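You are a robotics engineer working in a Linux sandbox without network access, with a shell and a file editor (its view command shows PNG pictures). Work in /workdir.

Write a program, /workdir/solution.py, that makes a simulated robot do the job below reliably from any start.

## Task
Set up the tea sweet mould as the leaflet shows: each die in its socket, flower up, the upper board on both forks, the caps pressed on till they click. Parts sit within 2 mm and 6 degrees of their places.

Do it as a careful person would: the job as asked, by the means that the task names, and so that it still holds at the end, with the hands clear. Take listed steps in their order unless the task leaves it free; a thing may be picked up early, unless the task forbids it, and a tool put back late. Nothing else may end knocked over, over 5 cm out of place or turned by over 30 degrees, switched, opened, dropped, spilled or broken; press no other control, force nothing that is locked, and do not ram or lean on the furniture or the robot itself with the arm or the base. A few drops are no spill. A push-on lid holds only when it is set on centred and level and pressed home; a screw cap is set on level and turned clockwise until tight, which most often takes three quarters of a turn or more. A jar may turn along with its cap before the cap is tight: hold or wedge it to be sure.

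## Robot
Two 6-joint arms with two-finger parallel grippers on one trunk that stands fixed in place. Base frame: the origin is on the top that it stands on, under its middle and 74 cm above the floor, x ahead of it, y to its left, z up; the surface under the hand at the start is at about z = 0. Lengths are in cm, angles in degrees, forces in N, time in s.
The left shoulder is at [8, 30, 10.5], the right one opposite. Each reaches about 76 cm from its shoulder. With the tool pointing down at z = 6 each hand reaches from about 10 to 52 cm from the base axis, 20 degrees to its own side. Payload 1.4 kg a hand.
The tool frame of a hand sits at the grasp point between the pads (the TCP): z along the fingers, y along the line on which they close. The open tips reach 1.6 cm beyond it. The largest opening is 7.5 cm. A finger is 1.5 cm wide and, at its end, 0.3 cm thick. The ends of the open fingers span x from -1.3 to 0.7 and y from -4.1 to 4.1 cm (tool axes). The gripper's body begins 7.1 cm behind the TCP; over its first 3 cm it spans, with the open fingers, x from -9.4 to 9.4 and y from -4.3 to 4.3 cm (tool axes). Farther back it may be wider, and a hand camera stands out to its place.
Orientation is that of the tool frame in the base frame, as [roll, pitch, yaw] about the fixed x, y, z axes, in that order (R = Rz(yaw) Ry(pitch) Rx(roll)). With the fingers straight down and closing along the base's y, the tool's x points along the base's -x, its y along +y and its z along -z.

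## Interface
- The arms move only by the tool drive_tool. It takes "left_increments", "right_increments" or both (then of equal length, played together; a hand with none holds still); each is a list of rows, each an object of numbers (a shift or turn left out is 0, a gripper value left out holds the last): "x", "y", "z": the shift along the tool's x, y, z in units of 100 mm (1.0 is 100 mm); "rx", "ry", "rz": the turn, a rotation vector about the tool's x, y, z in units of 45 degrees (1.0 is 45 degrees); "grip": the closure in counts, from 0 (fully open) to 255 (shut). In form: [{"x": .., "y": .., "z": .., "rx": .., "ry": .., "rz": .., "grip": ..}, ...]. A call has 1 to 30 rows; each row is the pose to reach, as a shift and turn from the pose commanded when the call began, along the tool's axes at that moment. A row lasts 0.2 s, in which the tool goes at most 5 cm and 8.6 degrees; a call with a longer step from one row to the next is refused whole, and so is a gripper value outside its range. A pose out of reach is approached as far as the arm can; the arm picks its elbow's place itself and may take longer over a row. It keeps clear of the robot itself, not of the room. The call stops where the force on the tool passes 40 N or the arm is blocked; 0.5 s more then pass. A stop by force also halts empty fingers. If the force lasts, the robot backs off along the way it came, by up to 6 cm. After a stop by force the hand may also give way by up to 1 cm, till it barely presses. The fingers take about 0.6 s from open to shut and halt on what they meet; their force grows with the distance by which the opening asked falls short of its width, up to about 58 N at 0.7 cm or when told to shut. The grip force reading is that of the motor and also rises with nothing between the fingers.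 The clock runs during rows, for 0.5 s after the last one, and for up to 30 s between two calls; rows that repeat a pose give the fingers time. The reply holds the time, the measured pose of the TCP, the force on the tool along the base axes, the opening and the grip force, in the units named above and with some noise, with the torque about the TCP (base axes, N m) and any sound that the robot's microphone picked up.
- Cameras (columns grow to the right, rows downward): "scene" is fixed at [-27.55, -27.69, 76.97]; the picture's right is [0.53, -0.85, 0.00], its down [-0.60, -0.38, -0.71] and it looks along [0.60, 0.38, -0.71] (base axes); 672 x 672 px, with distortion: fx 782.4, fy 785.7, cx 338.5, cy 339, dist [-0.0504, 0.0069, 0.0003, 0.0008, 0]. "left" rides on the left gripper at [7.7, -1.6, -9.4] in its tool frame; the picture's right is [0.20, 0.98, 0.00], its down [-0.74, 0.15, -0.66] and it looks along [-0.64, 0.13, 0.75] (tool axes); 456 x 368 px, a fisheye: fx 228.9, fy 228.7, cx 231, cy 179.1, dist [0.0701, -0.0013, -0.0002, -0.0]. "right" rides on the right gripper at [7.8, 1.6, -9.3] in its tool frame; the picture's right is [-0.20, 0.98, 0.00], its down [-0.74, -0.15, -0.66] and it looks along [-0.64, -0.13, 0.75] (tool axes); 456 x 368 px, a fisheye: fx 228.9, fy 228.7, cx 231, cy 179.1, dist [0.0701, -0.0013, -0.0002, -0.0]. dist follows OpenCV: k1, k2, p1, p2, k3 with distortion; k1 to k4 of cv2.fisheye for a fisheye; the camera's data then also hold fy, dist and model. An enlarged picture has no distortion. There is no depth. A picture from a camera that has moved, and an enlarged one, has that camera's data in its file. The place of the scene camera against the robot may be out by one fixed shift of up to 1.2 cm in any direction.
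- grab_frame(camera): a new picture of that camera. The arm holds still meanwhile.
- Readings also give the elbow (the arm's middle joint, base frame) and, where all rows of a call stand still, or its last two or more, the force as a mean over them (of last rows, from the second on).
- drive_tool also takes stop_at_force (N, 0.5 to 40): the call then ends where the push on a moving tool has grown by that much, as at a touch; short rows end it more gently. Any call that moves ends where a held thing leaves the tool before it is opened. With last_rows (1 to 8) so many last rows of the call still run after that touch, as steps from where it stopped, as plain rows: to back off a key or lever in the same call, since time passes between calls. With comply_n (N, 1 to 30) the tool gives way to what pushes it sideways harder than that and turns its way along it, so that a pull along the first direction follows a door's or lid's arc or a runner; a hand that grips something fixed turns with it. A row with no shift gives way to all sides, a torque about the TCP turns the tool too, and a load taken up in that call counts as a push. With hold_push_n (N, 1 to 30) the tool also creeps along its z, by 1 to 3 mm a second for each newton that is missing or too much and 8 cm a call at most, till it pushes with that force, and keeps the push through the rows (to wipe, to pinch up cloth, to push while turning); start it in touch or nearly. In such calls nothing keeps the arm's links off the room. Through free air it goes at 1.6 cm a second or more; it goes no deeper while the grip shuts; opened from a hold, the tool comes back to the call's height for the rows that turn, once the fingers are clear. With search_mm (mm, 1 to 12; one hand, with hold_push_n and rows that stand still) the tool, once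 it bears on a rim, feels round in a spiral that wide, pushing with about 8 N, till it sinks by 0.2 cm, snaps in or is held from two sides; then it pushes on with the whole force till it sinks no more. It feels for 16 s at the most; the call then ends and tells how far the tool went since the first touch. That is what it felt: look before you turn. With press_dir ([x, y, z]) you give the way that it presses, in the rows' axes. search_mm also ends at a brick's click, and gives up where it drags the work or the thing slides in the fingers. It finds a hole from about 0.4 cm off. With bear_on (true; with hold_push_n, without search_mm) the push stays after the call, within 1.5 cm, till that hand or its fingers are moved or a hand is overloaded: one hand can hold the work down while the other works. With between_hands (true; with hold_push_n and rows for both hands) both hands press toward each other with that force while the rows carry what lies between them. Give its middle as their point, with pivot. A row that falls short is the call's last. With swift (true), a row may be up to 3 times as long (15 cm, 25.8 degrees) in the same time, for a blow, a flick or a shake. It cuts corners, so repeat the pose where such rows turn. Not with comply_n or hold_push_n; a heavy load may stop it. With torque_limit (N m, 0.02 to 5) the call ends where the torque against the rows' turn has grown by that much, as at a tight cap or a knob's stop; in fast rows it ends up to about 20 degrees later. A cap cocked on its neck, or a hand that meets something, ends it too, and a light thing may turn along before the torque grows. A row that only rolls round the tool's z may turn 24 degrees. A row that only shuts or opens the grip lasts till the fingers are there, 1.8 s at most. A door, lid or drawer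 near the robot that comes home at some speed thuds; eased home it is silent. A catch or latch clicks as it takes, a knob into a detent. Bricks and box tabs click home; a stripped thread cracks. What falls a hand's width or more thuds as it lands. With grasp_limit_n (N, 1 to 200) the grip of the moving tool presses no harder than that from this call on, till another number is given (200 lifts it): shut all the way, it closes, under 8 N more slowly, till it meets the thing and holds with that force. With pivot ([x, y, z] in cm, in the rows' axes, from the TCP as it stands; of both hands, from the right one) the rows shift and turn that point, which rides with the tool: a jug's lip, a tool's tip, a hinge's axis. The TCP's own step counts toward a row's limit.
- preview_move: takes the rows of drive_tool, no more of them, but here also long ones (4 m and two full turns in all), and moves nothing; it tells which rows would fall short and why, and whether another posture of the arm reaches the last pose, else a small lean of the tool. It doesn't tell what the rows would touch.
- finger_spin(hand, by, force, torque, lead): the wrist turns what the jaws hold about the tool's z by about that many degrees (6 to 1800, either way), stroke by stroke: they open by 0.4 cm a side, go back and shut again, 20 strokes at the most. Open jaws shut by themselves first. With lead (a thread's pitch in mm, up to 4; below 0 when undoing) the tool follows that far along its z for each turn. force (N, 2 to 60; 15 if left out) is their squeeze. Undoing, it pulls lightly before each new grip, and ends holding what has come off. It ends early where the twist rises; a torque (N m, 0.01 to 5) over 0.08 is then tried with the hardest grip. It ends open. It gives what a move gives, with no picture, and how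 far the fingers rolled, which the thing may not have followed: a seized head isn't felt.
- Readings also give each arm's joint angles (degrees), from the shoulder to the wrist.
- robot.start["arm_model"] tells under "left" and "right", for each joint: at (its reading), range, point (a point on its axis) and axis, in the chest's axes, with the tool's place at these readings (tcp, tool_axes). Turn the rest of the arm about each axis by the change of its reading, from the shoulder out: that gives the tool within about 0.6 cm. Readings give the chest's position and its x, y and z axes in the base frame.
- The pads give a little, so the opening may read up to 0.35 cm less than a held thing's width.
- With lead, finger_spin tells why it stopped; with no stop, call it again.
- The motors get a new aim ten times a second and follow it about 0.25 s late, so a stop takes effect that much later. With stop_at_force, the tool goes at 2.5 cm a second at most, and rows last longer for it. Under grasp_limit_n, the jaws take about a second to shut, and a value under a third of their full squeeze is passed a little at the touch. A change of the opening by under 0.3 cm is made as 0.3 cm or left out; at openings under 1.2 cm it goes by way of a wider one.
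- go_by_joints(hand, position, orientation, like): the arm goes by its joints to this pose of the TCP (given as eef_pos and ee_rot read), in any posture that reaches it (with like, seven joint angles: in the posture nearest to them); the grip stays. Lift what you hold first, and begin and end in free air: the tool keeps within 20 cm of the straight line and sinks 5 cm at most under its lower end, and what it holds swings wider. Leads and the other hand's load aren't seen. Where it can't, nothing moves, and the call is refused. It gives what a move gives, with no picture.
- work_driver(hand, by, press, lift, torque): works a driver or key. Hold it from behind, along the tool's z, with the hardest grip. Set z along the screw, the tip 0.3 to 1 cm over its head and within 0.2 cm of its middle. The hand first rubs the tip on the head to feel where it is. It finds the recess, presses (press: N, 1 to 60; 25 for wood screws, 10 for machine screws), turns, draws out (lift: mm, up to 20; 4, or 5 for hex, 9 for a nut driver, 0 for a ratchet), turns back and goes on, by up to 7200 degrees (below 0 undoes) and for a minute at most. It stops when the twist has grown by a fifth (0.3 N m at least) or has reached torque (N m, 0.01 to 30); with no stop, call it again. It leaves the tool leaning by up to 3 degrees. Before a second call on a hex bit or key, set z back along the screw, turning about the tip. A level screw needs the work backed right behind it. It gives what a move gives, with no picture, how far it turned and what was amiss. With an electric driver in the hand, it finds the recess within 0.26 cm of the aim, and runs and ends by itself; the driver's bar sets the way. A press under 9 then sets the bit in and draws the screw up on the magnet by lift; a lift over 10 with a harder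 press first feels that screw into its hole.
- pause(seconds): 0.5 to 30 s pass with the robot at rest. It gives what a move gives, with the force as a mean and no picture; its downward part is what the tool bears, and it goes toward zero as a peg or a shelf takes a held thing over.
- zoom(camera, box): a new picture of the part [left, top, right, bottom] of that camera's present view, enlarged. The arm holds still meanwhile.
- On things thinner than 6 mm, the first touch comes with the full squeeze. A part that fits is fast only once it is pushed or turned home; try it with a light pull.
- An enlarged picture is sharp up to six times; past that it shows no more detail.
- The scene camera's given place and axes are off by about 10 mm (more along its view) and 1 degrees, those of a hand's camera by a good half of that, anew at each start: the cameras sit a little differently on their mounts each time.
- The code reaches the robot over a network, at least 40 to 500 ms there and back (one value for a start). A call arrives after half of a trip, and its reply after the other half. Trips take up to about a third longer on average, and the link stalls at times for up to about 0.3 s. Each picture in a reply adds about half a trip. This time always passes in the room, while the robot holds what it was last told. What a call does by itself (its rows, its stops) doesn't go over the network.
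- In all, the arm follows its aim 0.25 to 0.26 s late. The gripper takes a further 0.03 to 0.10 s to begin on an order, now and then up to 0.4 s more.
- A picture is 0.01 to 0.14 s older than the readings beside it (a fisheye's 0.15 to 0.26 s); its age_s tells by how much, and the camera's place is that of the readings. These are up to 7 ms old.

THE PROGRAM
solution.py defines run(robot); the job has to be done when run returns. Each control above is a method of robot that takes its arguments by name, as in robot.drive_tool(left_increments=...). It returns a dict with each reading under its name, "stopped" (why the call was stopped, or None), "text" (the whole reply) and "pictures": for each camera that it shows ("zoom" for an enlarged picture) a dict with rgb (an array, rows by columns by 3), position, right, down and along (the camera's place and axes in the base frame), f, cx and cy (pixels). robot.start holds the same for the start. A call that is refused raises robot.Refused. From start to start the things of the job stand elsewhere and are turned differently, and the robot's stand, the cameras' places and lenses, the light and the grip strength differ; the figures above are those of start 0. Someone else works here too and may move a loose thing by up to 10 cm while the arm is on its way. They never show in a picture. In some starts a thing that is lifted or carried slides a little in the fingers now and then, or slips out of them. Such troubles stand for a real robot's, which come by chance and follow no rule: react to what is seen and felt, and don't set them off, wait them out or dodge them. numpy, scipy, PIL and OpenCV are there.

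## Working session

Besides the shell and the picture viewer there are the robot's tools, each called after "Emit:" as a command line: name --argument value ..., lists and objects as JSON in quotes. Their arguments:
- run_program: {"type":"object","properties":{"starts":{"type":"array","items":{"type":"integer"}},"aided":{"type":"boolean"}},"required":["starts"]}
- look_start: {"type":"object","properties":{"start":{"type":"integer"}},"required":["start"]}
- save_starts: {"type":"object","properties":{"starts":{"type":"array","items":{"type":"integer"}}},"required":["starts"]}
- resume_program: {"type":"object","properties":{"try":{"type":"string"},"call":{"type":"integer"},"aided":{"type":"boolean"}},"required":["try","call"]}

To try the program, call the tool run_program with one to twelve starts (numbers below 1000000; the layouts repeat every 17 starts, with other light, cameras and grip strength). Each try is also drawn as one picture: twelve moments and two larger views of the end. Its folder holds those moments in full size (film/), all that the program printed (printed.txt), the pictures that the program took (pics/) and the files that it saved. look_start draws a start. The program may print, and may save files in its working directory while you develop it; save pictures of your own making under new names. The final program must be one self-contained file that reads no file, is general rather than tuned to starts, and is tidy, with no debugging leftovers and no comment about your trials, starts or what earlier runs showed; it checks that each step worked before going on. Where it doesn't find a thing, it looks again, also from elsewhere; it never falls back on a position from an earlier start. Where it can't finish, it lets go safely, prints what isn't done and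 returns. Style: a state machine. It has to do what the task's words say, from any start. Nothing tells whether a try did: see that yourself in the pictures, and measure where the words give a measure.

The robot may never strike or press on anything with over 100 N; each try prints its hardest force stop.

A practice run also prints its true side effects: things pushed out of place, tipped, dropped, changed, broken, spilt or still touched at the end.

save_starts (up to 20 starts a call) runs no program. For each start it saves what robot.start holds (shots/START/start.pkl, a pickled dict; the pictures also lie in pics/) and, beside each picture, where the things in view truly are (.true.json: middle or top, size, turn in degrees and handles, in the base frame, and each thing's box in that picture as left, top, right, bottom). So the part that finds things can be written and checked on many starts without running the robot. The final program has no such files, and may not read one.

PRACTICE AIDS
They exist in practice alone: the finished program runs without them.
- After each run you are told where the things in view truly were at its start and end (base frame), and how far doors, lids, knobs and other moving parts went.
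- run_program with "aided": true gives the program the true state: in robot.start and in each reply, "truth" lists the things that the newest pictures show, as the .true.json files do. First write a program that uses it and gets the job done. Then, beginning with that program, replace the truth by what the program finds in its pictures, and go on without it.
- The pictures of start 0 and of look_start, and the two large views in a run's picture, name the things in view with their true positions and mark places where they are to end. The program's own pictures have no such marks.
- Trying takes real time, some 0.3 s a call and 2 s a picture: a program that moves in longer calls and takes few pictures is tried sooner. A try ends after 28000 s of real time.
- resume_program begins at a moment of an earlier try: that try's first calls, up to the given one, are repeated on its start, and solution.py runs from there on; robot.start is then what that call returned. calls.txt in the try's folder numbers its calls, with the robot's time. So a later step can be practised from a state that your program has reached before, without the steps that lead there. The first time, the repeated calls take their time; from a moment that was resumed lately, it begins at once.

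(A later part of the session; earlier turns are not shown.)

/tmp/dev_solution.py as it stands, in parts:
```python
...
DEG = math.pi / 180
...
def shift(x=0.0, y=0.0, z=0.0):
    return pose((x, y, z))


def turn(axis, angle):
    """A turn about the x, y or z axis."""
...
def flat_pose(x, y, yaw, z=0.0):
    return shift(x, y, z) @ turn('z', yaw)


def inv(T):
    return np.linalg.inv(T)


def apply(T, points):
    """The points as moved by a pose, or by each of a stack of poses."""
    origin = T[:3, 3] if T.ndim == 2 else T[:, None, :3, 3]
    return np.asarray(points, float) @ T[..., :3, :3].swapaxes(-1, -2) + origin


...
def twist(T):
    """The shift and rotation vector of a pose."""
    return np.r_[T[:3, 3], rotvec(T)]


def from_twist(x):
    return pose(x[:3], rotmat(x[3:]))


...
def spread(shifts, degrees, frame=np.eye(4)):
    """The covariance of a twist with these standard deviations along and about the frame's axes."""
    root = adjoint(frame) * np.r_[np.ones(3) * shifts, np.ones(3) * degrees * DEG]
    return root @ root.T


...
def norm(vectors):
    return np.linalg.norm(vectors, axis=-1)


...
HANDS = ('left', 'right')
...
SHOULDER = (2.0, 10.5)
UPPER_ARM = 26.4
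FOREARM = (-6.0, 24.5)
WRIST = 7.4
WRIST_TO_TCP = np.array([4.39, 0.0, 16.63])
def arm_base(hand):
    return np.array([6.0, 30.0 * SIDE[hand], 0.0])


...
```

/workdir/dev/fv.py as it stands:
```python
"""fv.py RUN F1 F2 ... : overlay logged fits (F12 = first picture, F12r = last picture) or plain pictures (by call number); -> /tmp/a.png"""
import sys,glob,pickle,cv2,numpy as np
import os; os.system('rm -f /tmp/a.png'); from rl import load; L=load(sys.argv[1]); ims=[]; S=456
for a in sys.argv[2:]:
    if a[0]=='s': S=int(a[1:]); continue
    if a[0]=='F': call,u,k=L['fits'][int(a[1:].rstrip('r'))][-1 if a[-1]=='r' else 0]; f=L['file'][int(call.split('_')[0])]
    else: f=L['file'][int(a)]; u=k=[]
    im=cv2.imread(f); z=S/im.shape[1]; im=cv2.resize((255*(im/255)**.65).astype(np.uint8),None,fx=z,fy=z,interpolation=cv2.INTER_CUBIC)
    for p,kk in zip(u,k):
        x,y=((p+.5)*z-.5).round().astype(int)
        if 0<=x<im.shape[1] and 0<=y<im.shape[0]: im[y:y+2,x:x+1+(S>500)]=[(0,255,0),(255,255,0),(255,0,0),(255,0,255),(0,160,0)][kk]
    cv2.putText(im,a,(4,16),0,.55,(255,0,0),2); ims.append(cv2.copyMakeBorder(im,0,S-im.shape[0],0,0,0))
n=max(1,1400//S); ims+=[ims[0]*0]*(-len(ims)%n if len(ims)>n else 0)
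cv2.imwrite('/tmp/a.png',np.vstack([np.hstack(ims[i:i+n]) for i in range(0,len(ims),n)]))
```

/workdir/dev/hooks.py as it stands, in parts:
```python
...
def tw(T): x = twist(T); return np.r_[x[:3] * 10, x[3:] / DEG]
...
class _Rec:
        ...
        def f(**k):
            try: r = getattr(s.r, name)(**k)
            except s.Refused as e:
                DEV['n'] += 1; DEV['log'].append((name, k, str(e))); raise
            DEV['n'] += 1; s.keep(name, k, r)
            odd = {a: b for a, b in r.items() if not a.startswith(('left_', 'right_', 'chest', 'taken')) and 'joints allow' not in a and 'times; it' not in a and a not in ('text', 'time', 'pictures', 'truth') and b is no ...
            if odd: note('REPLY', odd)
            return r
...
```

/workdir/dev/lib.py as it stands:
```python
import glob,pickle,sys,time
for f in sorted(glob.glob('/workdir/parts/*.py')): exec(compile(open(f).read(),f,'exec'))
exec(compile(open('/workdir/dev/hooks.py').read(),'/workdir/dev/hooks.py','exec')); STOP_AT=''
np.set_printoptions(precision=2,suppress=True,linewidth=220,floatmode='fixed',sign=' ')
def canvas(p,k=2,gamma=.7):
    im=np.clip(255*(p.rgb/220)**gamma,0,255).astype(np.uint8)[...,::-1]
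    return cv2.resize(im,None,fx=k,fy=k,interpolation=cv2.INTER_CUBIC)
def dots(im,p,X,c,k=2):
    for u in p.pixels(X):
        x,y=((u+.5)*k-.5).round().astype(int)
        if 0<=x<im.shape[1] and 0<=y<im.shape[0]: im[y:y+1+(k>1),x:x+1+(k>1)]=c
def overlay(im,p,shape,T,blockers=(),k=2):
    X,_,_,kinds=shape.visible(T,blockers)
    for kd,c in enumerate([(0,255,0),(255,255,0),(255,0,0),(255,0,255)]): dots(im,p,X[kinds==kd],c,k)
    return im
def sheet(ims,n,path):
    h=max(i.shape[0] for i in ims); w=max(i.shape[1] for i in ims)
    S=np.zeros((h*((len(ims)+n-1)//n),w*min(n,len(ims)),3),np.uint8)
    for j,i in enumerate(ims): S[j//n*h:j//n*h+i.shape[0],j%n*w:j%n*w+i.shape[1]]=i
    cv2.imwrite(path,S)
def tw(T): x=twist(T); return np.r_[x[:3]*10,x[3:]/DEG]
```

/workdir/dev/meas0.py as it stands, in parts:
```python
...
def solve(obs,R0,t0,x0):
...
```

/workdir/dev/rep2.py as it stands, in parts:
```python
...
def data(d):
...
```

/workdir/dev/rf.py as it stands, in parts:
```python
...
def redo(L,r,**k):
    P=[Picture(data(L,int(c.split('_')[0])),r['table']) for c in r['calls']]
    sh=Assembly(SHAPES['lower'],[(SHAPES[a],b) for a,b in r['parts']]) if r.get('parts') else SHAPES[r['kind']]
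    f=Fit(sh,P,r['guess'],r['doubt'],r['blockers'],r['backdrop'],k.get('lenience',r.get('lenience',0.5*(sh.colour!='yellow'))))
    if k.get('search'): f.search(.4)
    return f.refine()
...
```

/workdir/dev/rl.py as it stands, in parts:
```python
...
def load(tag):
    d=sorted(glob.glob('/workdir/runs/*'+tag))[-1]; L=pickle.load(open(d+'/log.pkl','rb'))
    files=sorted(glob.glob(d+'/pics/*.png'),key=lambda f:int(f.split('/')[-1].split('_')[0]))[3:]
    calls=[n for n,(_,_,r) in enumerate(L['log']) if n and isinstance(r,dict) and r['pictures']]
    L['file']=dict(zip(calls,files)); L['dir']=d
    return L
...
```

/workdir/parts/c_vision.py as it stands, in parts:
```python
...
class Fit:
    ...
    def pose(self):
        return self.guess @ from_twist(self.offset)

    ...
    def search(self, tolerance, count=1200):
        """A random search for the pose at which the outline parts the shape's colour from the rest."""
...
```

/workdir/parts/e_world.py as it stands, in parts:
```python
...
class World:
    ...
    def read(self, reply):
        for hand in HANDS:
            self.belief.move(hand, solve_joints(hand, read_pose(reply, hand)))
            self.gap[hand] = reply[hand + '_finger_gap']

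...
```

```bash
cd /workdir && ls dev runs runs/015 runs/015/start15 | head -120; cat s n; cat dev/fake.py dev/sc.py dev/rep2.py dev/rl.py
```

```text
dev:
an1.py
an2.py
cal1.pkl
cal1.py
cal2.py
cal3.py
col.py
col2.py
ed.py
exp1.py
exp2.py
exp3.py
exp4.py
exp_common.py
fake.py
fing0.py
fing1.py
fv.py
fviews.pkl
hooks.py
k1.py
k2.py
keep
kin0.py
lf0.py
lf1.py
lib.py
maps.py
meas0.py
meas1.py
meas2.py
meas3.py
mounts.pkl
mv.py
prev.pkl
rep.py
rep2.py
rep3.py
rep4.py
rf.py
rl.py
sc.py
st.py
stiff.py
t1.py
tops.py
tops2.py
v1.py
v2.py
v3.py
v4.py
var1.py
var2.py
var3.py
why.py

runs:
002_start3
003_start13
004_start0
004_start12
004_start3
004_start5
004_start9
005_start0
005_start11
006_start6
008_start0
009_start11
009_start16
009_start21
009_start3
010_start3
011_start3
012_start3
013_start3
014_start0
014_start1
014_start10
014_start11
014_start2
014_start5
014_start7
014_start8
015_start0
015_start1
015_start12
015_start13
015_start14
015_start15
015_start16
015_start4
015_start5
015_start6
015_start8
015_start9
016_start3
017_start3
#!/usr/bin/env python
"""s [RUNPREFIX]: one-line summaries of a batch"""
import glob,sys,re
pre=sys.argv[1] if len(sys.argv)>1 else sorted(glob.glob('/workdir/runs/*'))[-1].split('/')[-1][:3]
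for d in sorted(glob.glob('/workdir/runs/%s*'%pre),key=lambda d:int(d.split('start')[1])):
    try: L=open(d+'/notes.txt').read().split('\n')
    except OSError: print(d,'no notes'); continue
    c=lambda k:sum(k in l for l in L)
    print(d.split('/')[-1],[l for l in L if ' END ' in l][-1],'| tbl',c('STATE set_down'),'wig',c('WIGGLED'),'ins',c('INSERTED'),'mov',c('MOVED'),'gone',c('GONE'),'press',[l.split()[3] for l in L if 'PRESSED' in l and 'snap' in l],'OK' if 'Not done' not in open(d+'/printed.txt').read() and not c('CRASH') else 'FAILED')
    S=[l.split()[0]+l.split('SETBACK')[1][:70] for l in L if 'SETBACK' in l]
    if S: print('     ',' | '.join(S[:6]),'...%d'%len(S) if len(S)>6 else '')
    if c('CRASH'): print('      CRASH',L[-7:-3])
#!/bin/bash
# notes of the newest run of a start
cat $(ls -d /workdir/runs/*start$1 | tail -1)/notes.txt
"""fake.py N [N..] : run the state machine with perfect sight and a kinematic robot. N>=100: layout N%100 mirrored/jittered; option topple=KIND:REST"""
from lib import *
import json,collections
from lib import _Rec
def layout(i):
    out={}
    for f in glob.glob('/workdir/shots/%d/pics/*.true.json'%(i%100))+glob.glob('/workdir/dev/layouts/%d.json'%(i%100)):
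        for t in json.load(open(f))['things']:
            kind=next(k for k in SHAPES if k in t['name']); out[kind,round(t['centre'][0]),round(t['centre'][1])]=(kind,flat_pose(*t['centre'][:2],t['yaw']*DEG))
    return list(out.values())
class Fake:
    class Refused(Exception): pass
    def __init__(s,i):
        s.start=pickle.load(open('../shots/%d/start.pkl'%(i%100),'rb')); s.T={h:read_pose(s.start,h) for h in HANDS}; s.g={h:7.5 for h in HANDS}; s.t=0
    def reply(s):
        r={'stopped':None,'text':'','time':s.t}
        for h in HANDS: r.update({h+'_eef_pos':s.T[h][:3,3],h+'_ee_rot':Rotation.from_matrix(s.T[h][:3,:3]).as_euler('xyz',True),h+'_finger_gap':s.g[h]})
        return r
    def pause(s,seconds): return s.reply()
    def go_by_joints(s,**k): return s.reply()
    def drive_tool(s,**k):
        (h,rows),=k.items(); h=h.split('_')[0]; T0=s.T[h]; assert 0<len(rows)<=30,len(rows); s.t+=1+.2*len(rows)
        for row in rows:
            T=T0@from_twist(np.array([row[a] for a in ('x','y','z','rx','ry','rz')])*np.repeat((10,45*DEG),3)); d=twist(inv(s.T[h])@T)
            assert norm(d[:3])<5 and norm(d[3:])<8.6*DEG,d; s.T[h]=T
            if 'grip' in row: s.g[h]=DEV['job'].move.width if row['grip']==255 else 7.5*(1-row['grip']/255)
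        r=s.reply()
        if 'STATE press' in DEV['lines'][-1]: r['heard']='snap'
        return r
class V:
    def __init__(s,c): s.camera=c; s.frame=c+' camera'
def scan(w,view,near=None):
    w.belief.covariance*=.01
    for t in w.things:
        if not t.known:
            if t.name not in w.belief.value:
                j=[k for k,_ in LAY].index(t.kind); w.belief.set(t.name,LAY.pop(j)[1],spread(.1,1))
            t.known=True
World.grab=lambda w,c:V(c); World.enlarge=lambda *a:[]; World.see_fingers=World.track=lambda *a,**k:True; World.scan=scan
LAG*=0
_lg=Job.let_go
def lg(j,support):
    _lg(j,support); n=j.move.thing.name; T=j.belief.value[n]
    if support: j.belief.value[n]=j.move.target.place.copy()
    else: T[2,3]=j.move.target[2,3]
Job.let_go=lg
import builtins,lib; lib.print=lambda *a:None; lib.MOST_SETBACKS=2
for a in [a for a in sys.argv[1:] if a.isdigit() and __name__=='__main__']:
    i=int(a); LAY=layout(i); DEV.update(n=0,lines=[],log=[]); rng=np.random.default_rng(i)
    if i>=100: LAY=[(k,T if k in('leaflet','lower') else T@turn('z',math.pi*rng.integers(2) if k=='upper' else rng.uniform(0,7))) for k,T in LAY]
    if 'topple' in sys.argv: LAY=[(k,T@SHAPES[k].rests[rng.integers(len(SHAPES[k].rests))]) for k,T in LAY]
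    if len(LAY)!=12: print(i,'incomplete',len(LAY)); continue
    t=time.time(); DEV['job']=j=Job(_Rec(Fake(i))); j.run()
    pl=[l.split(' PLAN ')[1].split() for l in DEV['lines'] if 'PLAN' in l]
    print(i,'cpu %.0f sim %.0f'%(time.time()-t,DEV['t']),' '.join('%s:%s%.0f/%.0f%s'%(p[0][:3],p[2][0].upper(),float(p[3]),float(p[-1]),'>T' if p[4]=='table' else '') for p in pl),dict(collections.Counter(l.split('SETBACK')[1] for l in DEV['lines'] if 'SETBACK' in l)),flush=True)
from lib import *
import re
o=pickle.load(open('prev.pkl','rb'))
B=[];OK=[];BAD=[]
for t,far,r in o:
    if 'every' in r: OK.append(t)
    elif 'short: row 4' in r:
        s=float(re.search(r'short by ([\d.]+)',r)[1]); B.append(('O' if 'other' in r.split(';')[0] else 'B',blend(t,far,s/norm((9,6))))); BAD.append(t)
def parts(T,gap=4.8):
    q=solve_joints('left',T); links=link_poses('left',q)
    fb=FINGER_BALLS.copy(); fb[:,1]+=np.sign(fb[:,1])*gap/2
    groups={'fing':(links[-1],fb),'plate':(links[-1],HAND_BALLS[:9]),'cyl':(links[-1],HAND_BALLS[9:12]),'cam':(links[-1],HAND_BALLS[12:]),'l4':(links[2],LINK_BALLS[2])}
    ol=link_poses('right',parked('right'))
    bodies={'mast':(MAST,np.eye(4)),'foot':(ARM_FOOT,pose(arm_base('left'))),'up':(LINKS[0],links[0]),'ofoot':(ARM_FOOT,pose(arm_base('right'))),'oup':(LINKS[0],ol[0])}
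    res=[]
    for g,(F,b) in groups.items():
        P=apply(F,b[:,:3])
        for n,(body,Tb) in bodies.items():
            for k,(fr,half,ro) in enumerate(body.boxes):
                d=box_distance(apply(inv(Tb@fr),P),half,ro)-b[:,3]; i=d.argmin(); res.append((d[i],g,n+str(k),apply(inv(Tb@turn('z',q[0]) if n=='foot' else Tb),P[i]),b[i]))
    return sorted(res,key=lambda r:r[0])
if __name__=='__main__':
    rows=[(k,parts(T)) for k,T in B]
    for k,p in sorted(rows,key=lambda r:(r[1][0][2],r[1][0][1],r[1][0][0])): print(k,'%.1f'%p[0][0],p[0][1],p[0][2],p[0][3].round(0).astype(int),'| %.1f'%p[1][0],*p[1][1:3])
from rep import *
from scipy.optimize import least_squares
np.set_printoptions(precision=1)
def data(d):
    L=pickle.load(open(d+'/log.pkl','rb')); st=L['log'][0][2]; b=Belief()
    for h in HANDS:
        p=st['pictures'][h]; cam=pose(p['position'],Rotation.from_matrix(np.array([p['right'],p['down'],p['along']]).T).as_matrix())
        t=read_pose(st,h); b.add_arm(h,solve_joints(h,t)); b.set(h+' camera',inv(t)@cam,spread(.55,.4),h)
    q0={h:b.readings[h] for h in HANDS}
    n=0; O={h:[] for h in HANDS}
    for r in L['refit']:
        m=re.match(r'(\d+) \S+ (fingers|track lower board) (left|right) .* q([\d.]+)',r['line'])
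        if not m or float(m[4])<.6: continue
        while n<int(m[1]):
            n+=1; rep=L['log'][n][2]
            if isinstance(rep,dict) and 'left_eef_pos' in rep:
                for h in HANDS: b.move(h,solve_joints(h,read_pose(rep,h)))
        h=m[3]; q=b.readings[h]+b._slack(h,b.readings[h])
        if len(O[h])<2 or norm(q-O[h][-1][1])>10*DEG: O[h].append((m[2],q,r['pose'],r['error']))
    return b,q0,O
if __name__=='__main__':
  for d in sorted(glob.glob('/workdir/runs/015*')):
    b,q0,O=data(d)
    import json
    i=int(d.split('start')[1])%17
    t=next(t for f in glob.glob('/workdir/shots/%d/pics/*.true.json'%i) for t in json.load(open(f))['things'] if 'lower' in t['name']); B=flat_pose(*t['centre'][:2],t['yaw']*DEG)
    for h in HANDS:
        if len(O[h])<6: continue
        sd=np.r_[[5]*3,[.4*DEG]*3,np.array([.5,1,1,8,8,8])*DEG,[1]*3,[.5*DEG]*3,.3*DEG]
        def res(x):
            x=x*sd; C=b.value[h+' camera']@from_twist(x[12:18]); R=[x/sd]
            for k,q,P,E in O[h]:
                X=inv(C) if k=='fingers' else inv(from_twist(x[:6])@tool_pose(h,q+x[6:12])@C)@B@turn('z',x[18])
                R.append(np.linalg.solve(np.linalg.cholesky(E+(spread(.02,1) if k=='fingers' else spread(.05,.15))),twist(inv(X)@P)))
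            return np.concatenate(R)
        s=least_squares(res,np.zeros(19),loss='soft_l1',f_scale=2); x=s.x*sd
        e=lambda q:(from_twist(x[:6])@tool_pose(h,q+x[6:12])-tool_pose(h,q))[:3,3]
        print(d[-7:],h[0],len(O[h]),'rms %.1f'%np.sqrt(np.mean(s.fun**2)),'base',apply(from_twist(x[:6]),arm_base(h))-arm_base(h),'off',x[6:12]/DEG,'cam',x[12:15],'err@home',e(q0[h]),flush=True)
import glob,pickle,cv2
def load(tag):
    d=sorted(glob.glob('/workdir/runs/*'+tag))[-1]; L=pickle.load(open(d+'/log.pkl','rb'))
    files=sorted(glob.glob(d+'/pics/*.png'),key=lambda f:int(f.split('/')[-1].split('_')[0]))[3:]
    calls=[n for n,(_,_,r) in enumerate(L['log']) if n and isinstance(r,dict) and r['pictures']]
    L['file']=dict(zip(calls,files)); L['dir']=d
    return L
def data(L,n):
    (c,d),=L['log'][n][2]['pictures'].items(); return {**d,'rgb':cv2.imread(L['file'][n])[...,::-1].copy()}ls: cannot access 'runs/015': No such file or directory
ls: cannot access 'runs/015/start15': No such file or directory
```

```bash
cd /workdir/dev && cat rep.py rep3.py rep4.py; cat lib.py
```

```text
"""replay logged fits of static things through the belief"""
from lib import *
import re
class F:
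    def __init__(s,r): s.pose=r['pose']; s.error=r['error']
    def miss(s,e): return twist(inv(e)@s.pose)
def replay(d,verbose=False,heal=0):
    L=pickle.load(open(d+'/log.pkl','rb')); st=L['log'][0][2]; b=Belief()
    cam={c:pose(p['position'],Rotation.from_matrix(np.array([p['right'],p['down'],p['along']]).T).as_matrix()) for c,p in st['pictures'].items()}
    b.set('scene camera', cam['scene'], spread((0.9, 0.9, 1.3), 0.9))
    for h in HANDS:
        t=read_pose(st,h); b.add_arm(h,solve_joints(h,t)); b.set(h+' camera',inv(t)@cam[h],spread(.55,.4),h)
    n=0; S=[]
    for r in L['refit']:
        m=re.match(r'(\d+) \S+ (fingers|identify lower|track lower board) (\w+) .* q([\d.]+)',r['line'])
        if not m or float(m[4])<.6: continue
        while n<int(m[1]):
            n+=1; rep=L['log'][n][2]
            if isinstance(rep,dict) and 'left_eef_pos' in rep:
                for h in HANDS: b.move(h,solve_joints(h,read_pose(rep,h)))
        fr=m[3]+' camera'; f=F(r)
        if m[2]=='fingers': b.measure(m[3],fr,f,spread(.02,1)); continue
        if 'lower' not in b.value:
            T=b.pose(fr)@f.pose; T=flat_pose(*T[:2,3],yaw_of(T)); b.set('lower',T,level_doubt(T,5,20))
        s=b.surprise('lower',fr,f); S.append(s)
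        if s>4.5:
            b.loosen('lower',level_doubt(b.pose('lower'),.8,2))
            if heal and m[3]!='scene': b.loosen(m[3]+' offsets',np.diag((heal*PLAY)**2))
        b.measure('lower',fr,f)
    print(d[-11:],'n>4.5: %d rms %.1f'%((np.array(S)>4.5).sum(),np.sqrt(np.mean(np.square(S)))),*(np.r_[b.value[h+' offsets'][3:]/DEG,b.value[h+' base'][:3,3]] for h in HANDS))
    if verbose: print(' '.join('%.0f'%s for s in S))
if __name__=='__main__':
    np.set_printoptions(precision=1)
    for d in sorted(glob.glob('/workdir/runs/015*')): replay(d,d.endswith('t15'))
    replay('/workdir/runs/015_start15',True,4)
from rep2 import *
d='/workdir/runs/015_start15'; b,q0,O=data(d); h='right'
C=inv(O[h][0][2]); B=flat_pose(48.7,-12.3,-46.5*DEG)
for k,q,P,E in O[h][1:]:
    T=B@inv(P)@inv(C); R=tool_pose(h,q)
    print((q/DEG).round().astype(int),'dp',T[:3,3]-R[:3,3],'dr',rotvec(T@inv(R))/DEG,'dq',(solve_joints(h,T)-q)/DEG)
from rep2 import *
d='/workdir/runs/015_start15'; b,q0,O=data(d); h='right'
L=pickle.load(open(d+'/log.pkl','rb'))
for n in (0,45,120,180,430,590):
    r=next(x[2] for x in L['log'][n:] if 'right_eef_pos' in x[2]); print(np.array(r['right_joint angles']),solve_joints(h,read_pose(r,h))/DEG,r['right_elbow'],link_poses(h,solve_joints(h,read_pose(r,h)))[1][:3,3])
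print(L['log'][0][2]['arm_model']['right'])
import glob,pickle,sys,time
for f in sorted(glob.glob('/workdir/parts/*.py')): exec(compile(open(f).read(),f,'exec'))
exec(compile(open('/workdir/dev/hooks.py').read(),'/workdir/dev/hooks.py','exec')); STOP_AT=''
np.set_printoptions(precision=2,suppress=True,linewidth=220,floatmode='fixed',sign=' ')
def canvas(p,k=2,gamma=.7):
    im=np.clip(255*(p.rgb/220)**gamma,0,255).astype(np.uint8)[...,::-1]
    return cv2.resize(im,None,fx=k,fy=k,interpolation=cv2.INTER_CUBIC)
def dots(im,p,X,c,k=2):
    for u in p.pixels(X):
        x,y=((u+.5)*k-.5).round().astype(int)
        if 0<=x<im.shape[1] and 0<=y<im.shape[0]: im[y:y+1+(k>1),x:x+1+(k>1)]=c
def overlay(im,p,shape,T,blockers=(),k=2):
    X,_,_,kinds=shape.visible(T,blockers)
    for kd,c in enumerate([(0,255,0),(255,255,0),(255,0,0),(255,0,255)]): dots(im,p,X[kinds==kd],c,k)
    return im
def sheet(ims,n,path):
    h=max(i.shape[0] for i in ims); w=max(i.shape[1] for i in ims)
    S=np.zeros((h*((len(ims)+n-1)//n),w*min(n,len(ims)),3),np.uint8)
    for j,i in enumerate(ims): S[j//n*h:j//n*h+i.shape[0],j%n*w:j%n*w+i.shape[1]]=i
    cv2.imwrite(path,S)
def tw(T): x=twist(T); return np.r_[x[:3]*10,x[3:]/DEG]
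```

```bash
cd /workdir/dev && python rep3.py; python rep2.py
```

```text
[ -1  -9 107  55 -25  42] dp [ 0.4 -0.1 -1.4] dr [  0.8  10.1   2.3] dq [-0.5  9.8 -7.6  9.1 -1.5 -2.7]
[  6   9  90  50 -20  46] dp [-0.4 -0.5 -1.9] dr [-0.1  9.4  2.3] dq [-1.3  7.8 -7.5 10.2 -2.2 -3.0]
[  6  27  82  67 -39 105] dp [-0.6 -0.5 -0.3] dr [ 1.1  9.2  1.4] dq [-1.2  6.5 -8.4 13.1 -2.0 -3.4]
[ 54  40  58  60  -6 -33] dp [ 0.6 -4.1 -1.5] dr [-6.8  7.0  2.3] dq [-4.2  4.0 -4.8 11.3 -3.2 -5.9]
[32 29 71 56  0 -9] dp [-0.9 -2.5 -1.6] dr [-4.4  9.3  2.2] dq [-2.7  5.9 -7.2 11.7 -2.5 -4.3]
[ 31  30  80  45  -1 -10] dp [-0.8 -2.5 -1.6] dr [-4.2  9.4  2.2] dq [-2.8  6.0 -7.5 12.0 -2.7 -4.3]
[ 19  37  57  60   3   7] dp [-2.3 -1.5 -1.5] dr [-2.0 10.0  2.1] dq [-1.4  4.7 -6.4 11.7 -2.3 -2.8]
[ 18  39  64  51   3   7] dp [-2.2 -1.5 -1.5] dr [-1.9 10.0  2.2] dq [-1.4  4.7 -6.5 11.7 -2.4 -2.9]
[ 18  40  57  58   3   7] dp [-2.5 -1.5 -1.4] dr [-1.8 10.0  2.1] dq [-1.4  4.4 -6.0 11.6 -2.5 -2.8]
[ 10  17  94  40   9  21] dp [-0.9 -0.7 -2.0] dr [-0.9 10.3  2.3] dq [-1.3  7.2 -7.7 10.4 -2.2 -2.9]
[ 14  37  58  54   5   9] dp [-2.4 -1.1 -1.9] dr [-1.3  9.7  2.0] dq [-1.1  3.9 -4.7 10.4 -2.2 -2.4]
[ 14  40  63  46   4   8] dp [-2.3 -1.1 -1.9] dr [-1.4  9.9  2.1] dq [-1.1  4.5 -5.8 11.2 -2.2 -2.4]
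[ 14  41  55  53   4   8] dp [-2.6 -1.1 -1.9] dr [-1.4  9.8  2.0] dq [-1.1  3.8 -4.8 10.7 -2.1 -2.3]
[ 28  30  71  53  21  49] dp [-1.2 -2.1 -2.0] dr [-3.5  9.7  2.3] dq [-2.3  5.0 -5.8  9.7 -2.8 -4.0]
[ 28  28  80  45  22  51] dp [-0.8 -2.2 -2.1] dr [-3.3  9.8  2.3] dq [-2.9  5.6 -6.4  9.5 -3.3 -4.5]
[-13  -4 109  80  -1  26] dp [ 0.4  0.8  0.6] dr [ 3.5  8.9  1.3] dq [ 1.4  8.8 -7.2  7.8 -1.5 -0.1]
[ 50  -1 119  79  20  41] dp [ 1.2 -3.6  1.0] dr [-6.1  8.8  0.8] dq [ -8.7   4.0  -2.1   5.0   1.3 -10.3]
[ 57  29  84  60  37 -84] dp [ 2.1 -3.4 -1.7] dr [-7.0  7.8  1.9] dq [-5.9  1.8 -0.5  3.6 -3.0 -9.2]
[ 58  31  90  51  37 -84] dp [ 2.1 -3.2 -1.6] dr [-7.2  7.7  2.1] dq [-5.6  2.0 -1.0  3.9 -2.9 -9.2]
[41 32 64 75 -3 89] dp [-0.5 -3.0 -1.1] dr [-5.4  9.3  1.7] dq [-3.4  6.5 -8.2 12.8 -2.0 -4.9]
[39 33 75 62 -3 87] dp [-0.6 -2.9 -1.0] dr [-5.1  9.5  1.8] dq [-3.3  6.4 -8.3 13.0 -2.1 -4.9]
[  2  40  50  57 -17 -35] dp [-2.9 -0.4 -2.0] dr [ 1.3  8.9  1.5] dq [-1.1  2.2 -2.1  9.3 -2.6 -1.6]
[  3  47  41  59 -17 -36] dp [-3.2 -0.4 -1.9] dr [ 1.1  9.0  1.5] dq [-1.0  1.2 -0.5  8.8 -2.5 -1.5]
[  3  45  56  46 -17 -35] dp [-3.0 -0.7 -2.0] dr [ 0.8  9.2  0.6] dq [-1.1  2.3 -2.3  9.5 -1.9 -1.0]
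[ 35   7  82  60 -10 -96] dp [ 0.6 -2.2 -3.2] dr [-4.0  9.0  1.1] dq [-4.6  6.4 -4.9  9.1 -3.9 -4.5]
[-14  10 101  29 -37  76] dp [ 0.3  0.7 -2.3] dr [ 2.8  8.4  1.0] dq [ 0.8  6.1 -5.3  7.8 -0.8  0.4]
[ 53   8  90  55  10 -95] dp [ 1.8 -3.1 -2.7] dr [-7.1  8.7  0.6] dq [-6.4  6.1 -5.5  9.7 -4.5 -5.9]
[  38   -4  110   34   37 -109] dp [ 2.2 -1.8 -3.6] dr [-5.0  9.8  1.5] dq [-5.8  6.2 -3.6  5.0 -5.6 -5.9]
[ 45  30  64  65   3   2] dp [ 0.6 -3.2 -1.4] dr [-6.1  8.4  0.5] dq [-4.2  7.0 -9.0 12.1 -2.5 -4.1]
[ 9 38 54 53  0 -3] dp [-2.7 -1.1 -2.2] dr [-0.1 10.3  0.0] dq [-1.4  3.7 -4.6 11.1 -1.9 -0.5]
[ 9 46 43 56 -1 -4] dp [-3.3 -1.1 -2.2] dr [-0.6 10.4  0.4] dq [-1.1  2.5 -2.8 10.8 -1.5 -0.8]
[ 9 51 31 63 -1 -5] dp [-3.7 -1.2 -2.1] dr [ 0.0 10.4 -0.2] dq [-1.3  0.1  1.3  8.9 -1.8 -0.3]
[ 35  29  48  75   2 -20] dp [-0.9 -2.5 -1.8] dr [-4.7  9.5  0.4] dq [-2.8  7.2 -9.9 13.2 -2.5 -2.3]
[ 22  28  56  66  11 -78] dp [-1.3 -1.6 -2.6] dr [-1.9 10.3  0.6] dq [-2.2  5.4 -6.7 11.3 -2.8 -1.7]
_start0 l 23 rms 0.8 base [-0.4  0.4 -0.2] off [-0.1 -0.2  0.9 -2.6  1.0 -1.8] cam [-0.4  0.2  0.2] err@home [ 0.1 -0.2  0.0]
_start0 r 11 rms 0.7 base [ 0.4  0.1 -0.6] off [-0.2 -0.5 -0.2  2.0  0.3  1.3] cam [-0.1  0.5  0.1] err@home [-0.5 -0.1  0.1]
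_start1 l 6 rms 0.5 base [ 0.8 -0.1 -0.0] off [ 0.3 -0.2  0.9  1.7  0.9  0.3] cam [-0.1  0.1  0.3] err@home [-0.3  0.2  0.1]
_start1 r 37 rms 0.8 base [ 0.2 -0.2 -0.4] off [ 0.2 -0.2 -0.1  0.6  0.2  1.8] cam [-0.3 -0.1 -0.9] err@home [-0.1  0.1  0.1]
start12 l 31 rms 0.9 base [ 1.5  0.4 -0.8] off [-0.1  0.1 -0.2  3.5  1.2 -0.3] cam [-0.2  0.3  0.0] err@home [ 1.0 -1.1 -0.4]
start13 l 23 rms 0.7 base [ 0.5  0.3 -0.5] off [ 0.3  0.4  0.1  1.1  0.5 -6.7] cam [-0.2  0.2  0.1] err@home [-0.2 -0.2  0.0]
start13 r 10 rms 0.6 base [-0.4 -0.4 -0.2] off [ 0.3 -0.2  0.6 -2.4  1.1  3.6] cam [-0.3  0.3  0.1] err@home [ 0.1 -0.0  0.1]
start14 r 33 rms 0.7 base [ 0.8  0.6 -0.4] off [-0.1 -0.1  0.7  1.2  1.4 -0.4] cam [-0.4  0.9 -0.1] err@home [-0.2  0.9 -0.5]
start15 r 35 rms 6.1 base [ 3.0  0.4 -3.9] off [-1.0 -0.5 -6.4 17.2 -2.5 -1.4] cam [-0.3 -0.2 -0.2] err@home [-2.0  0.2  0.2]
start16 l 18 rms 0.7 base [ 1.6  0.1 -0.4] off [ 0.1 -0.1  1.1  1.8  0.7 -0.1] cam [-0.4  0.6 -0.3] err@home [ 0.2 -0.1  0.1]
start16 r 17 rms 0.7 base [ 0.4 -0.0 -0.3] off [-0.2 -0.2  0.4  0.3 -1.2 -1.1] cam [-0.2  0.8 -0.1] err@home [-0.0  0.0  0.1]
_start4 l 18 rms 0.6 base [-0.1  0.1 -0.4] off [ 0.2 -0.4  0.0 -0.6  1.6  1.4] cam [-0.2 -0.2 -1.2] err@home [-0.0 -0.1  0.1]
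_start4 r 18 rms 0.6 base [-0.3  0.4 -0.2] off [ 0.2 -0.4  0.3 -1.0  1.8 -0.7] cam [ 0.3  1.0  0.1] err@home [-0.1 -0.0  0.0]
_start5 l 23 rms 0.6 base [ 1.1  0.1 -0.8] off [-0.0 -0.4 -0.1  2.4  1.1  0.8] cam [ 0.1 -0.0  0.1] err@home [ 0.5 -0.8 -0.3]
_start5 r 7 rms 0.6 base [ 1.5 -0.1 -0.7] off [-0.3 -0.3 -0.4  4.6 -0.6  1.5] cam [ 0.7  0.3 -0.9] err@home [-0.4  0.1  0.2]
_start6 l 27 rms 0.8 base [ 0.5  0.3 -0.4] off [ 0.3 -0.0  0.4  0.4  1.7 -2.1] cam [-0.4  0.6 -0.3] err@home [ 0.2 -0.3 -0.3]
_start6 r 9 rms 1.5 base [ 0.7 -0.6 -0.4] off [-0.0 -0.5  0.3  1.1 -0.7  5.4] cam [ 0.2  0.2 -0.4] err@home [ 0.1  0.0 -0.0]
_start8 l 7 rms 0.5 base [ 0.8  0.4 -0.2] off [ 0.6  0.1  0.2  2.0  3.2 -1.5] cam [ 0.3 -0.5  0.1] err@home [ 0.0 -0.5  0.0]
_start8 r 23 rms 0.7 base [ 1.1 -0.0 -0.5] off [ 0.0 -0.1  0.5  1.7 -0.5 -0.0] cam [ 0.2  0.3  0.6] err@home [ 0.0  0.1  0.1]
_start9 l 16 rms 1.1 base [-1.0 -0.6 -0.0] off [-0.1 -1.1  0.4 -2.4 -1.7  3.8] cam [ 0.2  0.2 -0.8] err@home [-0.1  0.0 -0.0]
_start9 r 22 rms 1.0 base [ 0.3 -0.1 -0.6] off [ 0.3 -0.8 -0.0  1.0  1.7  2.9] cam [-0.5  0.3 -0.5] err@home [-0.2  0.3 -0.1]
```

```bash
cd /workdir/dev && cat > rep5.py <<'E'
from rep2 import *
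import json
def tp(h,q,e):
    sh=pose(arm_base(h))@turn('z',q[0])@shift(SHOULDER[0]+e[0],e[1],SHOULDER[1])@turn('y',q[1])
    el=sh@shift(z=UPPER_ARM+e[2])@turn('y',q[2])
    en=el@shift(FOREARM[0],0,FOREARM[1]+e[3])@turn('y',q[3])
    wr=en@shift(e[4],0,WRIST+e[5])@turn('x',q[4])
    return wr@turn('z',q[5])@pose(WRIST_TO_TCP+e[6:9])
for d in sorted(glob.glob('/workdir/runs/015*')):
    b,q0,O=data(d)
    i=int(d.split('start')[1])%17
    if i not in (15,12,6,9,5,8,16): continue
    t=next(t for f in glob.glob('/workdir/shots/%d/pics/*.true.json'%i) for t in json.load(open(f))['things'] if 'lower' in t['name']); B=flat_pose(*t['centre'][:2],t['yaw']*DEG)
    for h in HANDS:
        if len(O[h])<15: continue
        sd=np.r_[[5]*3,[.4*DEG]*3,np.array([3,3,3,8,8,8])*DEG,[1]*3,[.5*DEG]*3,.3*DEG,[2]*9]
        def res(x):
            x=x*sd; C=b.value[h+' camera']@from_twist(x[12:18]); R=[x/sd]
            for k,q,P,E in O[h]:
                X=inv(C) if k=='fingers' else inv(from_twist(x[:6])@tp(h,q+x[6:12],x[19:])@C)@B@turn('z',x[18])
                R.append(np.linalg.solve(np.linalg.cholesky(E+(spread(.02,1) if k=='fingers' else spread(.05,.15))),twist(inv(X)@P)))
            return np.concatenate(R)
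        s=least_squares(res,np.zeros(28),loss='soft_l1',f_scale=2); x=s.x*sd
        print(d[-7:],h[0],len(O[h]),'rms %.1f'%np.sqrt(np.mean(s.fun**2)),'base',apply(from_twist(x[:6]),arm_base(h))-arm_base(h),'off',x[6:12]/DEG,'links',x[19:],flush=True)
E
python rep5.py
```

```text
start12 l 31 rms 0.8 base [ 1.5  0.3 -0.8] off [-0.2  0.1 -0.2  3.5  1.2 -0.4] links [-0.1  0.1 -0.0  0.1  0.0 -0.1  0.1 -0.0  0.0]
start15 r 35 rms 3.2 base [ 2.9  1.4  0.9] off [-0.6  1.2 -4.3 12.7 -2.3 -1.5] links [-0.6 -1.7 -2.8  0.4  0.1 -0.0  0.1  0.2  0.1]
start16 l 18 rms 0.6 base [ 1.5  0.0 -0.3] off [ 0.4  0.0  1.1  1.7  0.6  0.2] links [ 0.2 -0.0 -0.1  0.1  0.2  0.0 -0.0 -0.1 -0.1]
start16 r 17 rms 0.6 base [ 0.3  0.0 -0.4] off [-0.5 -0.3  0.5  0.3 -1.2 -1.4] links [ 0.0 -0.1 -0.1  0.1 -0.0 -0.2  0.1  0.1  0.0]
_start5 l 23 rms 0.6 base [ 1.1  0.1 -0.8] off [ 0.0 -0.3 -0.3  2.4  1.0  0.9] links [ 0.1 -0.1 -0.0  0.1  0.3 -0.1 -0.0 -0.0 -0.1]
_start6 l 27 rms 0.8 base [ 0.4  0.3 -0.4] off [ 0.6 -0.0  0.5  0.3  1.6 -1.6] links [ 0.1 -0.1  0.1 -0.1  0.1  0.0  0.1 -0.1  0.0]
_start8 r 23 rms 0.7 base [ 1.1 -0.1 -0.5] off [ 0.0 -0.1  0.6  1.6 -0.5 -0.4] links [ 0.1  0.0 -0.0 -0.0  0.0 -0.1  0.0  0.1  0.0]
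_start9 l 16 rms 1.0 base [-1.0 -0.5  0.2] off [-0.3 -1.3 -0.4 -1.5 -1.6  4.0] links [-0.1  0.0  0.0  0.4  0.2  0.5  0.1 -0.0 -0.1]
_start9 r 22 rms 0.9 base [ 0.3 -0.2 -0.6] off [ 0.6 -0.9 -0.0  1.2  1.8  2.9] links [ 0.2  0.1  0.2  0.1  0.2  0.1  0.1 -0.0  0.0]
```

```bash
cd /workdir/dev && ls ../runs/015_start15 ; ls ../runs/015_start15/pics | wc -l; cat rf.py mv.py; grep -n -E "lower|fingers" ../runs/015_start15/notes.txt | head -40
```

```text
calls.txt
film
film.png
log.pkl
notes.txt
pics
printed.txt
solution.py
652
"""rf.py RUN PATTERN : redo logged 'track' fits with the present code"""
from lib import *
from rl import *
import re
def redo(L,r,**k):
    P=[Picture(data(L,int(c.split('_')[0])),r['table']) for c in r['calls']]
    sh=Assembly(SHAPES['lower'],[(SHAPES[a],b) for a,b in r['parts']]) if r.get('parts') else SHAPES[r['kind']]
    f=Fit(sh,P,r['guess'],r['doubt'],r['blockers'],r['backdrop'],k.get('lenience',r.get('lenience',0.5*(sh.colour!='yellow'))))
    if k.get('search'): f.search(.4)
    return f.refine()
if __name__=='__main__':
  for tag in sys.argv[2:]:
    L=load(tag); out=[]
    for r in L['refit']:
        if re.search(sys.argv[1],r['line']): out.append('%s>%.0f'%(re.search(r' q0\.(\d\d)',r['line'])[1],100*redo(L,r).quality))
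    print(tag,' '.join(out))
"""mv.py [sSIZE] run:F12 run:F13r run:CALL ... overlays from several runs"""
import sys,subprocess,cv2,numpy as np,os
S=[a for a in sys.argv[1:] if ':' not in a] or ['s456']; ims=[]
for a in sys.argv[1:]:
    if ':' in a:
        r,f=a.split(':'); subprocess.run(['python','fv.py',r if 'start' in r else 'start'+r,S[0],f],check=True); ims.append(cv2.imread('/tmp/a.png')); os.remove('/tmp/a.png')
n=max(1,1400//int(S[0][1:])); ims+=[ims[0]*0]*(-len(ims)%n if len(ims)>n else 0)
cv2.imwrite('/tmp/a.png',np.vstack([np.hstack(ims[i:i+n]) for i in range(0,len(ims),n)]))
2:5 7s fingers left F0 q0.88 p0.00 e27 s32 [-6.6 2.3 15.6 -0.3 0.3 0.0]
3:11 16s fingers right F1 q0.91 p0.00 e27 s36 [-0.1 -0.3 0.5 1.1 -0.3 0.3]
6:14 18s identify lower scene rival 0.46 [48.9 -12.1 -0.0] -48.81 0.00 F3 q0.87 p0.00 e147 s15 [1.3 -4.1 -7.9 0.0 -0.0 1.3]
25:41 63s   first lower board right F21 q0.77 p0.00 e127 s12 [26.8 14.3 35.0 5.8 -7.7 -1.6]
26:41 63s   MOVED lower board 6.38
27:41 63s track lower board right 5.75 F22 q0.78 p0.00 e127 s12 [26.8 14.4 35.0 5.8 -7.7 -1.6]
32:46 68s   first lower board right F27 q0.15 p0.00 e124 s12 [1.8 -0.5 0.9 0.1 0.0 0.1]
33:46 68s   MOVED lower board 8.09
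34:46 68s track lower board right 1.59 F28 q0.80 p0.00 e125 s11 [2.9 7.7 -0.2 -0.4 0.2 -0.2]
55:61 91s track lower board scene 2.96 F45 q0.92 p0.00 e147 s4 [-2.5 -0.7 -0.6 -0.1 -0.1 0.2]
86:97 136s   first lower board right F75 q0.22 p0.00 e103 s10 [5.4 1.3 -3.7 0.5 0.8 0.3]
87:97 136s   MOVED lower board 14.12
88:97 136s track lower board right 4.42 F76 q0.91 p0.00 e109 s11 [5.6 10.0 -4.0 0.2 0.7 0.8]
108:109 150s   first lower board right F88 q0.19 p0.00 e35 s33 [-0.3 -3.8 0.0 0.5 -0.2 -0.3]
109:109 150s   MOVED lower board 8.47
110:109 150s track lower board right 3.06 F89 q0.90 p0.00 e39 s31 [-10.7 -7.1 -1.7 0.7 -0.2 -0.8]
123:122 163s   first lower board right F95 q0.31 p0.00 e133 s27 [2.2 1.6 4.1 1.6 0.8 1.1]
124:122 163s   MOVED lower board 7.74
125:122 163s track lower board right 2.13 F96 q0.86 p0.00 e133 s26 [7.7 5.8 0.1 0.6 -0.1 -0.0]
132:128 170s track lower board right 1.75 F98 q0.82 p0.00 e126 s30 [-0.2 0.7 -0.4 0.3 -0.1 0.1]
135:131 172s track lower board right 1.98 F100 q0.83 p0.00 e121 s32 [-0.5 -0.4 -0.4 0.2 -0.1 -0.1]
139:135 176s track lower board right 1.64 F102 q0.82 p0.00 e129 s32 [-0.4 1.4 0.2 0.3 -0.1 0.1]
157:152 197s   first lower board right F109 q0.15 p0.23 e113 s30 [1.8 -0.9 -0.1 -0.7 -0.9 -0.1]
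158:152 197s   MOVED lower board 13.75
159:152 197s track lower board right 2.16 F110 q0.85 p0.93 e117 s28 [8.7 8.0 -1.3 -0.2 -0.1 0.1]
163:155 200s track lower board right 1.29 F112 q0.86 p0.93 e104 s33 [0.5 0.0 -0.7 -0.2 -0.1 -0.1]
166:158 203s track lower board right 1.74 F114 q0.87 p0.93 e98 s36 [-0.9 -0.7 -0.2 -0.1 -0.0 -0.1]
170:162 207s track lower board right 2.40 F116 q0.86 p0.93 e111 s35 [0.7 1.3 -0.4 -0.1 -0.2 -0.0]
180:167 211s   first lower board right F120 q0.25 p0.23 e149 s17 [-1.8 -0.5 -2.1 -0.7 0.4 -0.6]
181:167 211s   MOVED lower board 18.95
182:167 211s track lower board right 3.52 F121 q0.83 p0.78 e138 s17 [-9.3 -11.9 2.0 -0.0 0.2 -0.1]
197:182 226s   first lower board right F127 q0.27 p0.29 e94 s37 [3.3 0.5 -0.9 0.5 -0.3 0.4]
198:182 226s   MOVED lower board 17.60
199:182 226s track lower board right 2.48 F128 q0.94 p0.97 e102 s38 [9.7 11.3 -0.1 -0.4 0.2 0.4]
206:188 232s track lower board right 1.44 F130 q0.94 p0.97 e90 s48 [0.7 -0.3 0.6 -0.1 0.1 0.0]
213:194 238s track lower board right 0.69 F132 q0.95 p0.97 e90 s48 [0.1 -0.1 0.3 0.0 0.1 0.0]
216:197 240s track lower board right 1.56 F134 q0.94 p0.97 e89 s49 [-0.1 -0.6 -0.8 -0.0 0.0 -0.0]
219:200 246s track lower board right 2.11 F136 q0.95 p0.97 e86 s49 [-0.6 0.0 0.8 0.1 -0.0 -0.0]
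223:204 250s track lower board right 2.90 F138 q0.94 p0.97 e89 s47 [0.6 1.4 0.0 -0.1 0.1 0.1]
242:225 275s   first lower board right F144 q0.24 p0.33 e88 s36 [0.4 -0.2 -0.7 0.1 -0.3 0.8]
```

```bash
cd /workdir/dev && cat > rep6.py <<'E'
from rep2 import *
import json
exec(open('rep5.py').read().split('for d in')[0])
d='/workdir/runs/015_start15'; b,q0,O=data(d); h='right'; B=flat_pose(48.7,-12.3,-46.5*DEG)
for sl in (slice(1,16),slice(16,24),slice(24,40)):
  for ls in (1e-3,2):
    OO=O[h][:1]+O[h][sl]
    sd=np.r_[[5]*3,[.4*DEG]*3,np.array([1,1,1,8,8,8])*DEG,[1]*3,[.5*DEG]*3,2*DEG,[ls]*9]
    def res(x):
        x=x*sd; C=b.value[h+' camera']@from_twist(x[12:18]); R=[x/sd]
        for k,q,P,E in OO:
            X=inv(C) if k=='fingers' else inv(from_twist(x[:6])@tp(h,q+x[6:12],x[19:])@C)@B@turn('z',x[18])
            R.append(np.linalg.solve(np.linalg.cholesky(E+(spread(.02,1) if k=='fingers' else spread(.05,.15))),twist(inv(X)@P)))
        return np.concatenate(R)
    s=least_squares(res,np.zeros(28),loss='soft_l1',f_scale=2); x=s.x*sd
    print(len(OO),'rms %.1f'%np.sqrt(np.mean(s.fun**2)),'base',apply(from_twist(x[:6]),arm_base(h))-arm_base(h),'off',x[6:12]/DEG,'links',x[19:],norm(s.fun[28:].reshape(-1,6)).round().astype(int),flush=True)
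E
python rep6.py; head -c 1500 ../runs/015_start15/printed.txt
```

```text
16 rms 4.2 base [ 3.1 -0.3 -4.0] off [-0.3  0.4 -7.1 17.6 -2.4 -1.8] links [-0.0 -0.0 -0.0 -0.0  0.0  0.0  0.0  0.0  0.0] [  3  27  18  15   7   6   5   7  12   9  10   6  11   9   6   8]
16 rms 1.5 base [ 2.8  1.6  1.2] off [ 0.2  1.1 -3.5 11.6 -2.2 -1.0] links [ 1.3 -2.3 -3.5 -0.5  0.7 -0.7  0.0  0.1 -0.0] [ 0  5  8  2  6  2  3  5  3  4  2  2  2  1  2  3]
9 rms 3.4 base [ 4.2 -1.1 -6.8] off [  0.0  -1.7 -11.1  22.4  -3.3   0.3] links [-0.0 -0.0 -0.0  0.0 -0.0 -0.0  0.0  0.0 -0.0] [  8   4   3  11   5  21   4   5   8]
9 rms 1.2 base [ 3.9  0.3 -3.3] off [ 0.2  0.6 -2.1 11.0 -3.2 -0.6] links [-2.2 -1.2 -0.7 -0.1 -1.1 -2.2  0.5  0.0 -0.6] [ 1  2  6  2  3  2  1  4  5]
12 rms 4.9 base [ 4.1  0.7 -3.5] off [-0.8 -1.7 -3.0 15.1 -3.1 -3.8] links [-0.0 -0.0 -0.0  0.0  0.0 -0.0  0.0  0.0 -0.0] [ 13  15   6  23   7  26  10   6  10  15   9  13]
12 rms 2.1 base [ 4.4 -0.4 -1.7] off [-0.4  4.3 -5.5 11.1 -3.1 -1.5] links [-0.3 -0.3 -3.6  0.9  0.4 -4.9 -0.1  0.3 -0.2] [ 0  5  5  3  7  5  4  7  3  6  8  7]
```

```bash
cd /workdir/dev && cat > rep7.py <<'E'
from rf import *
np.set_printoptions(precision=1)
L=load('015_start15'); last=None; k=0
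for r in L['refit']:
    m=re.match(r'(\d+) \S+ (fingers right|track lower board right) .* q([\d.]+)',r['line'])
    if not m or float(m[3])<.6 or 'fingers' in r['line']: continue
    n=int(m[1]); q=next(np.array(x[2]['right_joint angles']) for x in L['log'][n::-1] if 'right_joint angles' in x[2])
    if last is not None and norm(q-last)<10: continue
    last=q; k+=1
    if k>16: break
    r=dict(r); P0=r['pose']
    r['doubt']=spread(3,10)
    for it in range(4):
        r['guess']=r['pose']; f=redo(L,r); r['pose']=f.pose
    print(n,re.search(r'F\d+',r['line'])[0],m[3],'%.2f'%f.quality,tw(inv(P0)@f.pose),'eye',inv(f.pose)[:3,3],flush=True)
E
python rep7.py
```

```text
41 F22 0.78 0.79 [-0.1 -0.2  0.2 -0.1  0.0  0.0] eye [ -8.8 -20.0  26.5]
46 F28 0.80 0.80 [-0.0 -0.0  0.0 -0.1  0.0  0.0] eye [ -6.1 -12.0  25.0]
97 F76 0.91 0.91 [ 0.0  0.1 -0.1  0.1  0.0  0.0] eye [  0.6   0.6  25.6]
109 F89 0.90 0.90 [ 0.0 -0.0  0.1  0.1 -0.0 -0.0] eye [-15.8  -4.5  14.9]
122 F96 0.86 0.86 [ 0.0  0.0 -0.0  0.0 -0.0 -0.0] eye [ -7.3 -10.5  17.3]
131 F100 0.83 0.83 [-0.0  0.0  0.0  0.0 -0.0 -0.0] eye [ -6.4 -10.1  12.9]
152 F110 0.85 0.85 [ 0.0  0.0 -0.1 -0.0 -0.0 -0.0] eye [-2.4 -9.2 17.4]
158 F114 0.87 0.87 [-0.0 -0.0  0.0 -0.0 -0.0 -0.0] eye [-1.6 -8.2 13.0]
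162 F116 0.86 0.85 [ 0.0  0.0 -0.0 -0.0 -0.0 -0.0] eye [-1.6 -8.4 15.7]
167 F121 0.83 0.83 [-0.0 -0.1  0.0 -0.0  0.0  0.0] eye [ -1.8 -14.2  13.7]
182 F128 0.94 0.94 [-0.0 -0.0  0.0 -0.0  0.0  0.0] eye [ 1.0 -9.0 16.5]
200 F136 0.95 0.95 [-0.0 -0.0  0.0  0.0  0.0  0.0] eye [ 1.9 -7.9 12.0]
204 F138 0.94 0.94 [ 0.0  0.0 -0.0 -0.0 -0.0 -0.0] eye [ 1.8 -8.1 15.1]
225 F145 0.89 0.90 [-0.0 -0.1  0.0 -0.1  0.0  0.0] eye [-10.5  -2.7  14.9]
231 F148 0.95 0.96 [ 0.0 -0.0  0.0 -0.1 -0.0  0.0] eye [-10.8  -3.0  11.9]
300 F185 0.88 0.88 [  9.5  11.1 -10.6  -0.3  -1.1  -1.0] eye [ -7.6 -29.9  25.2]
```

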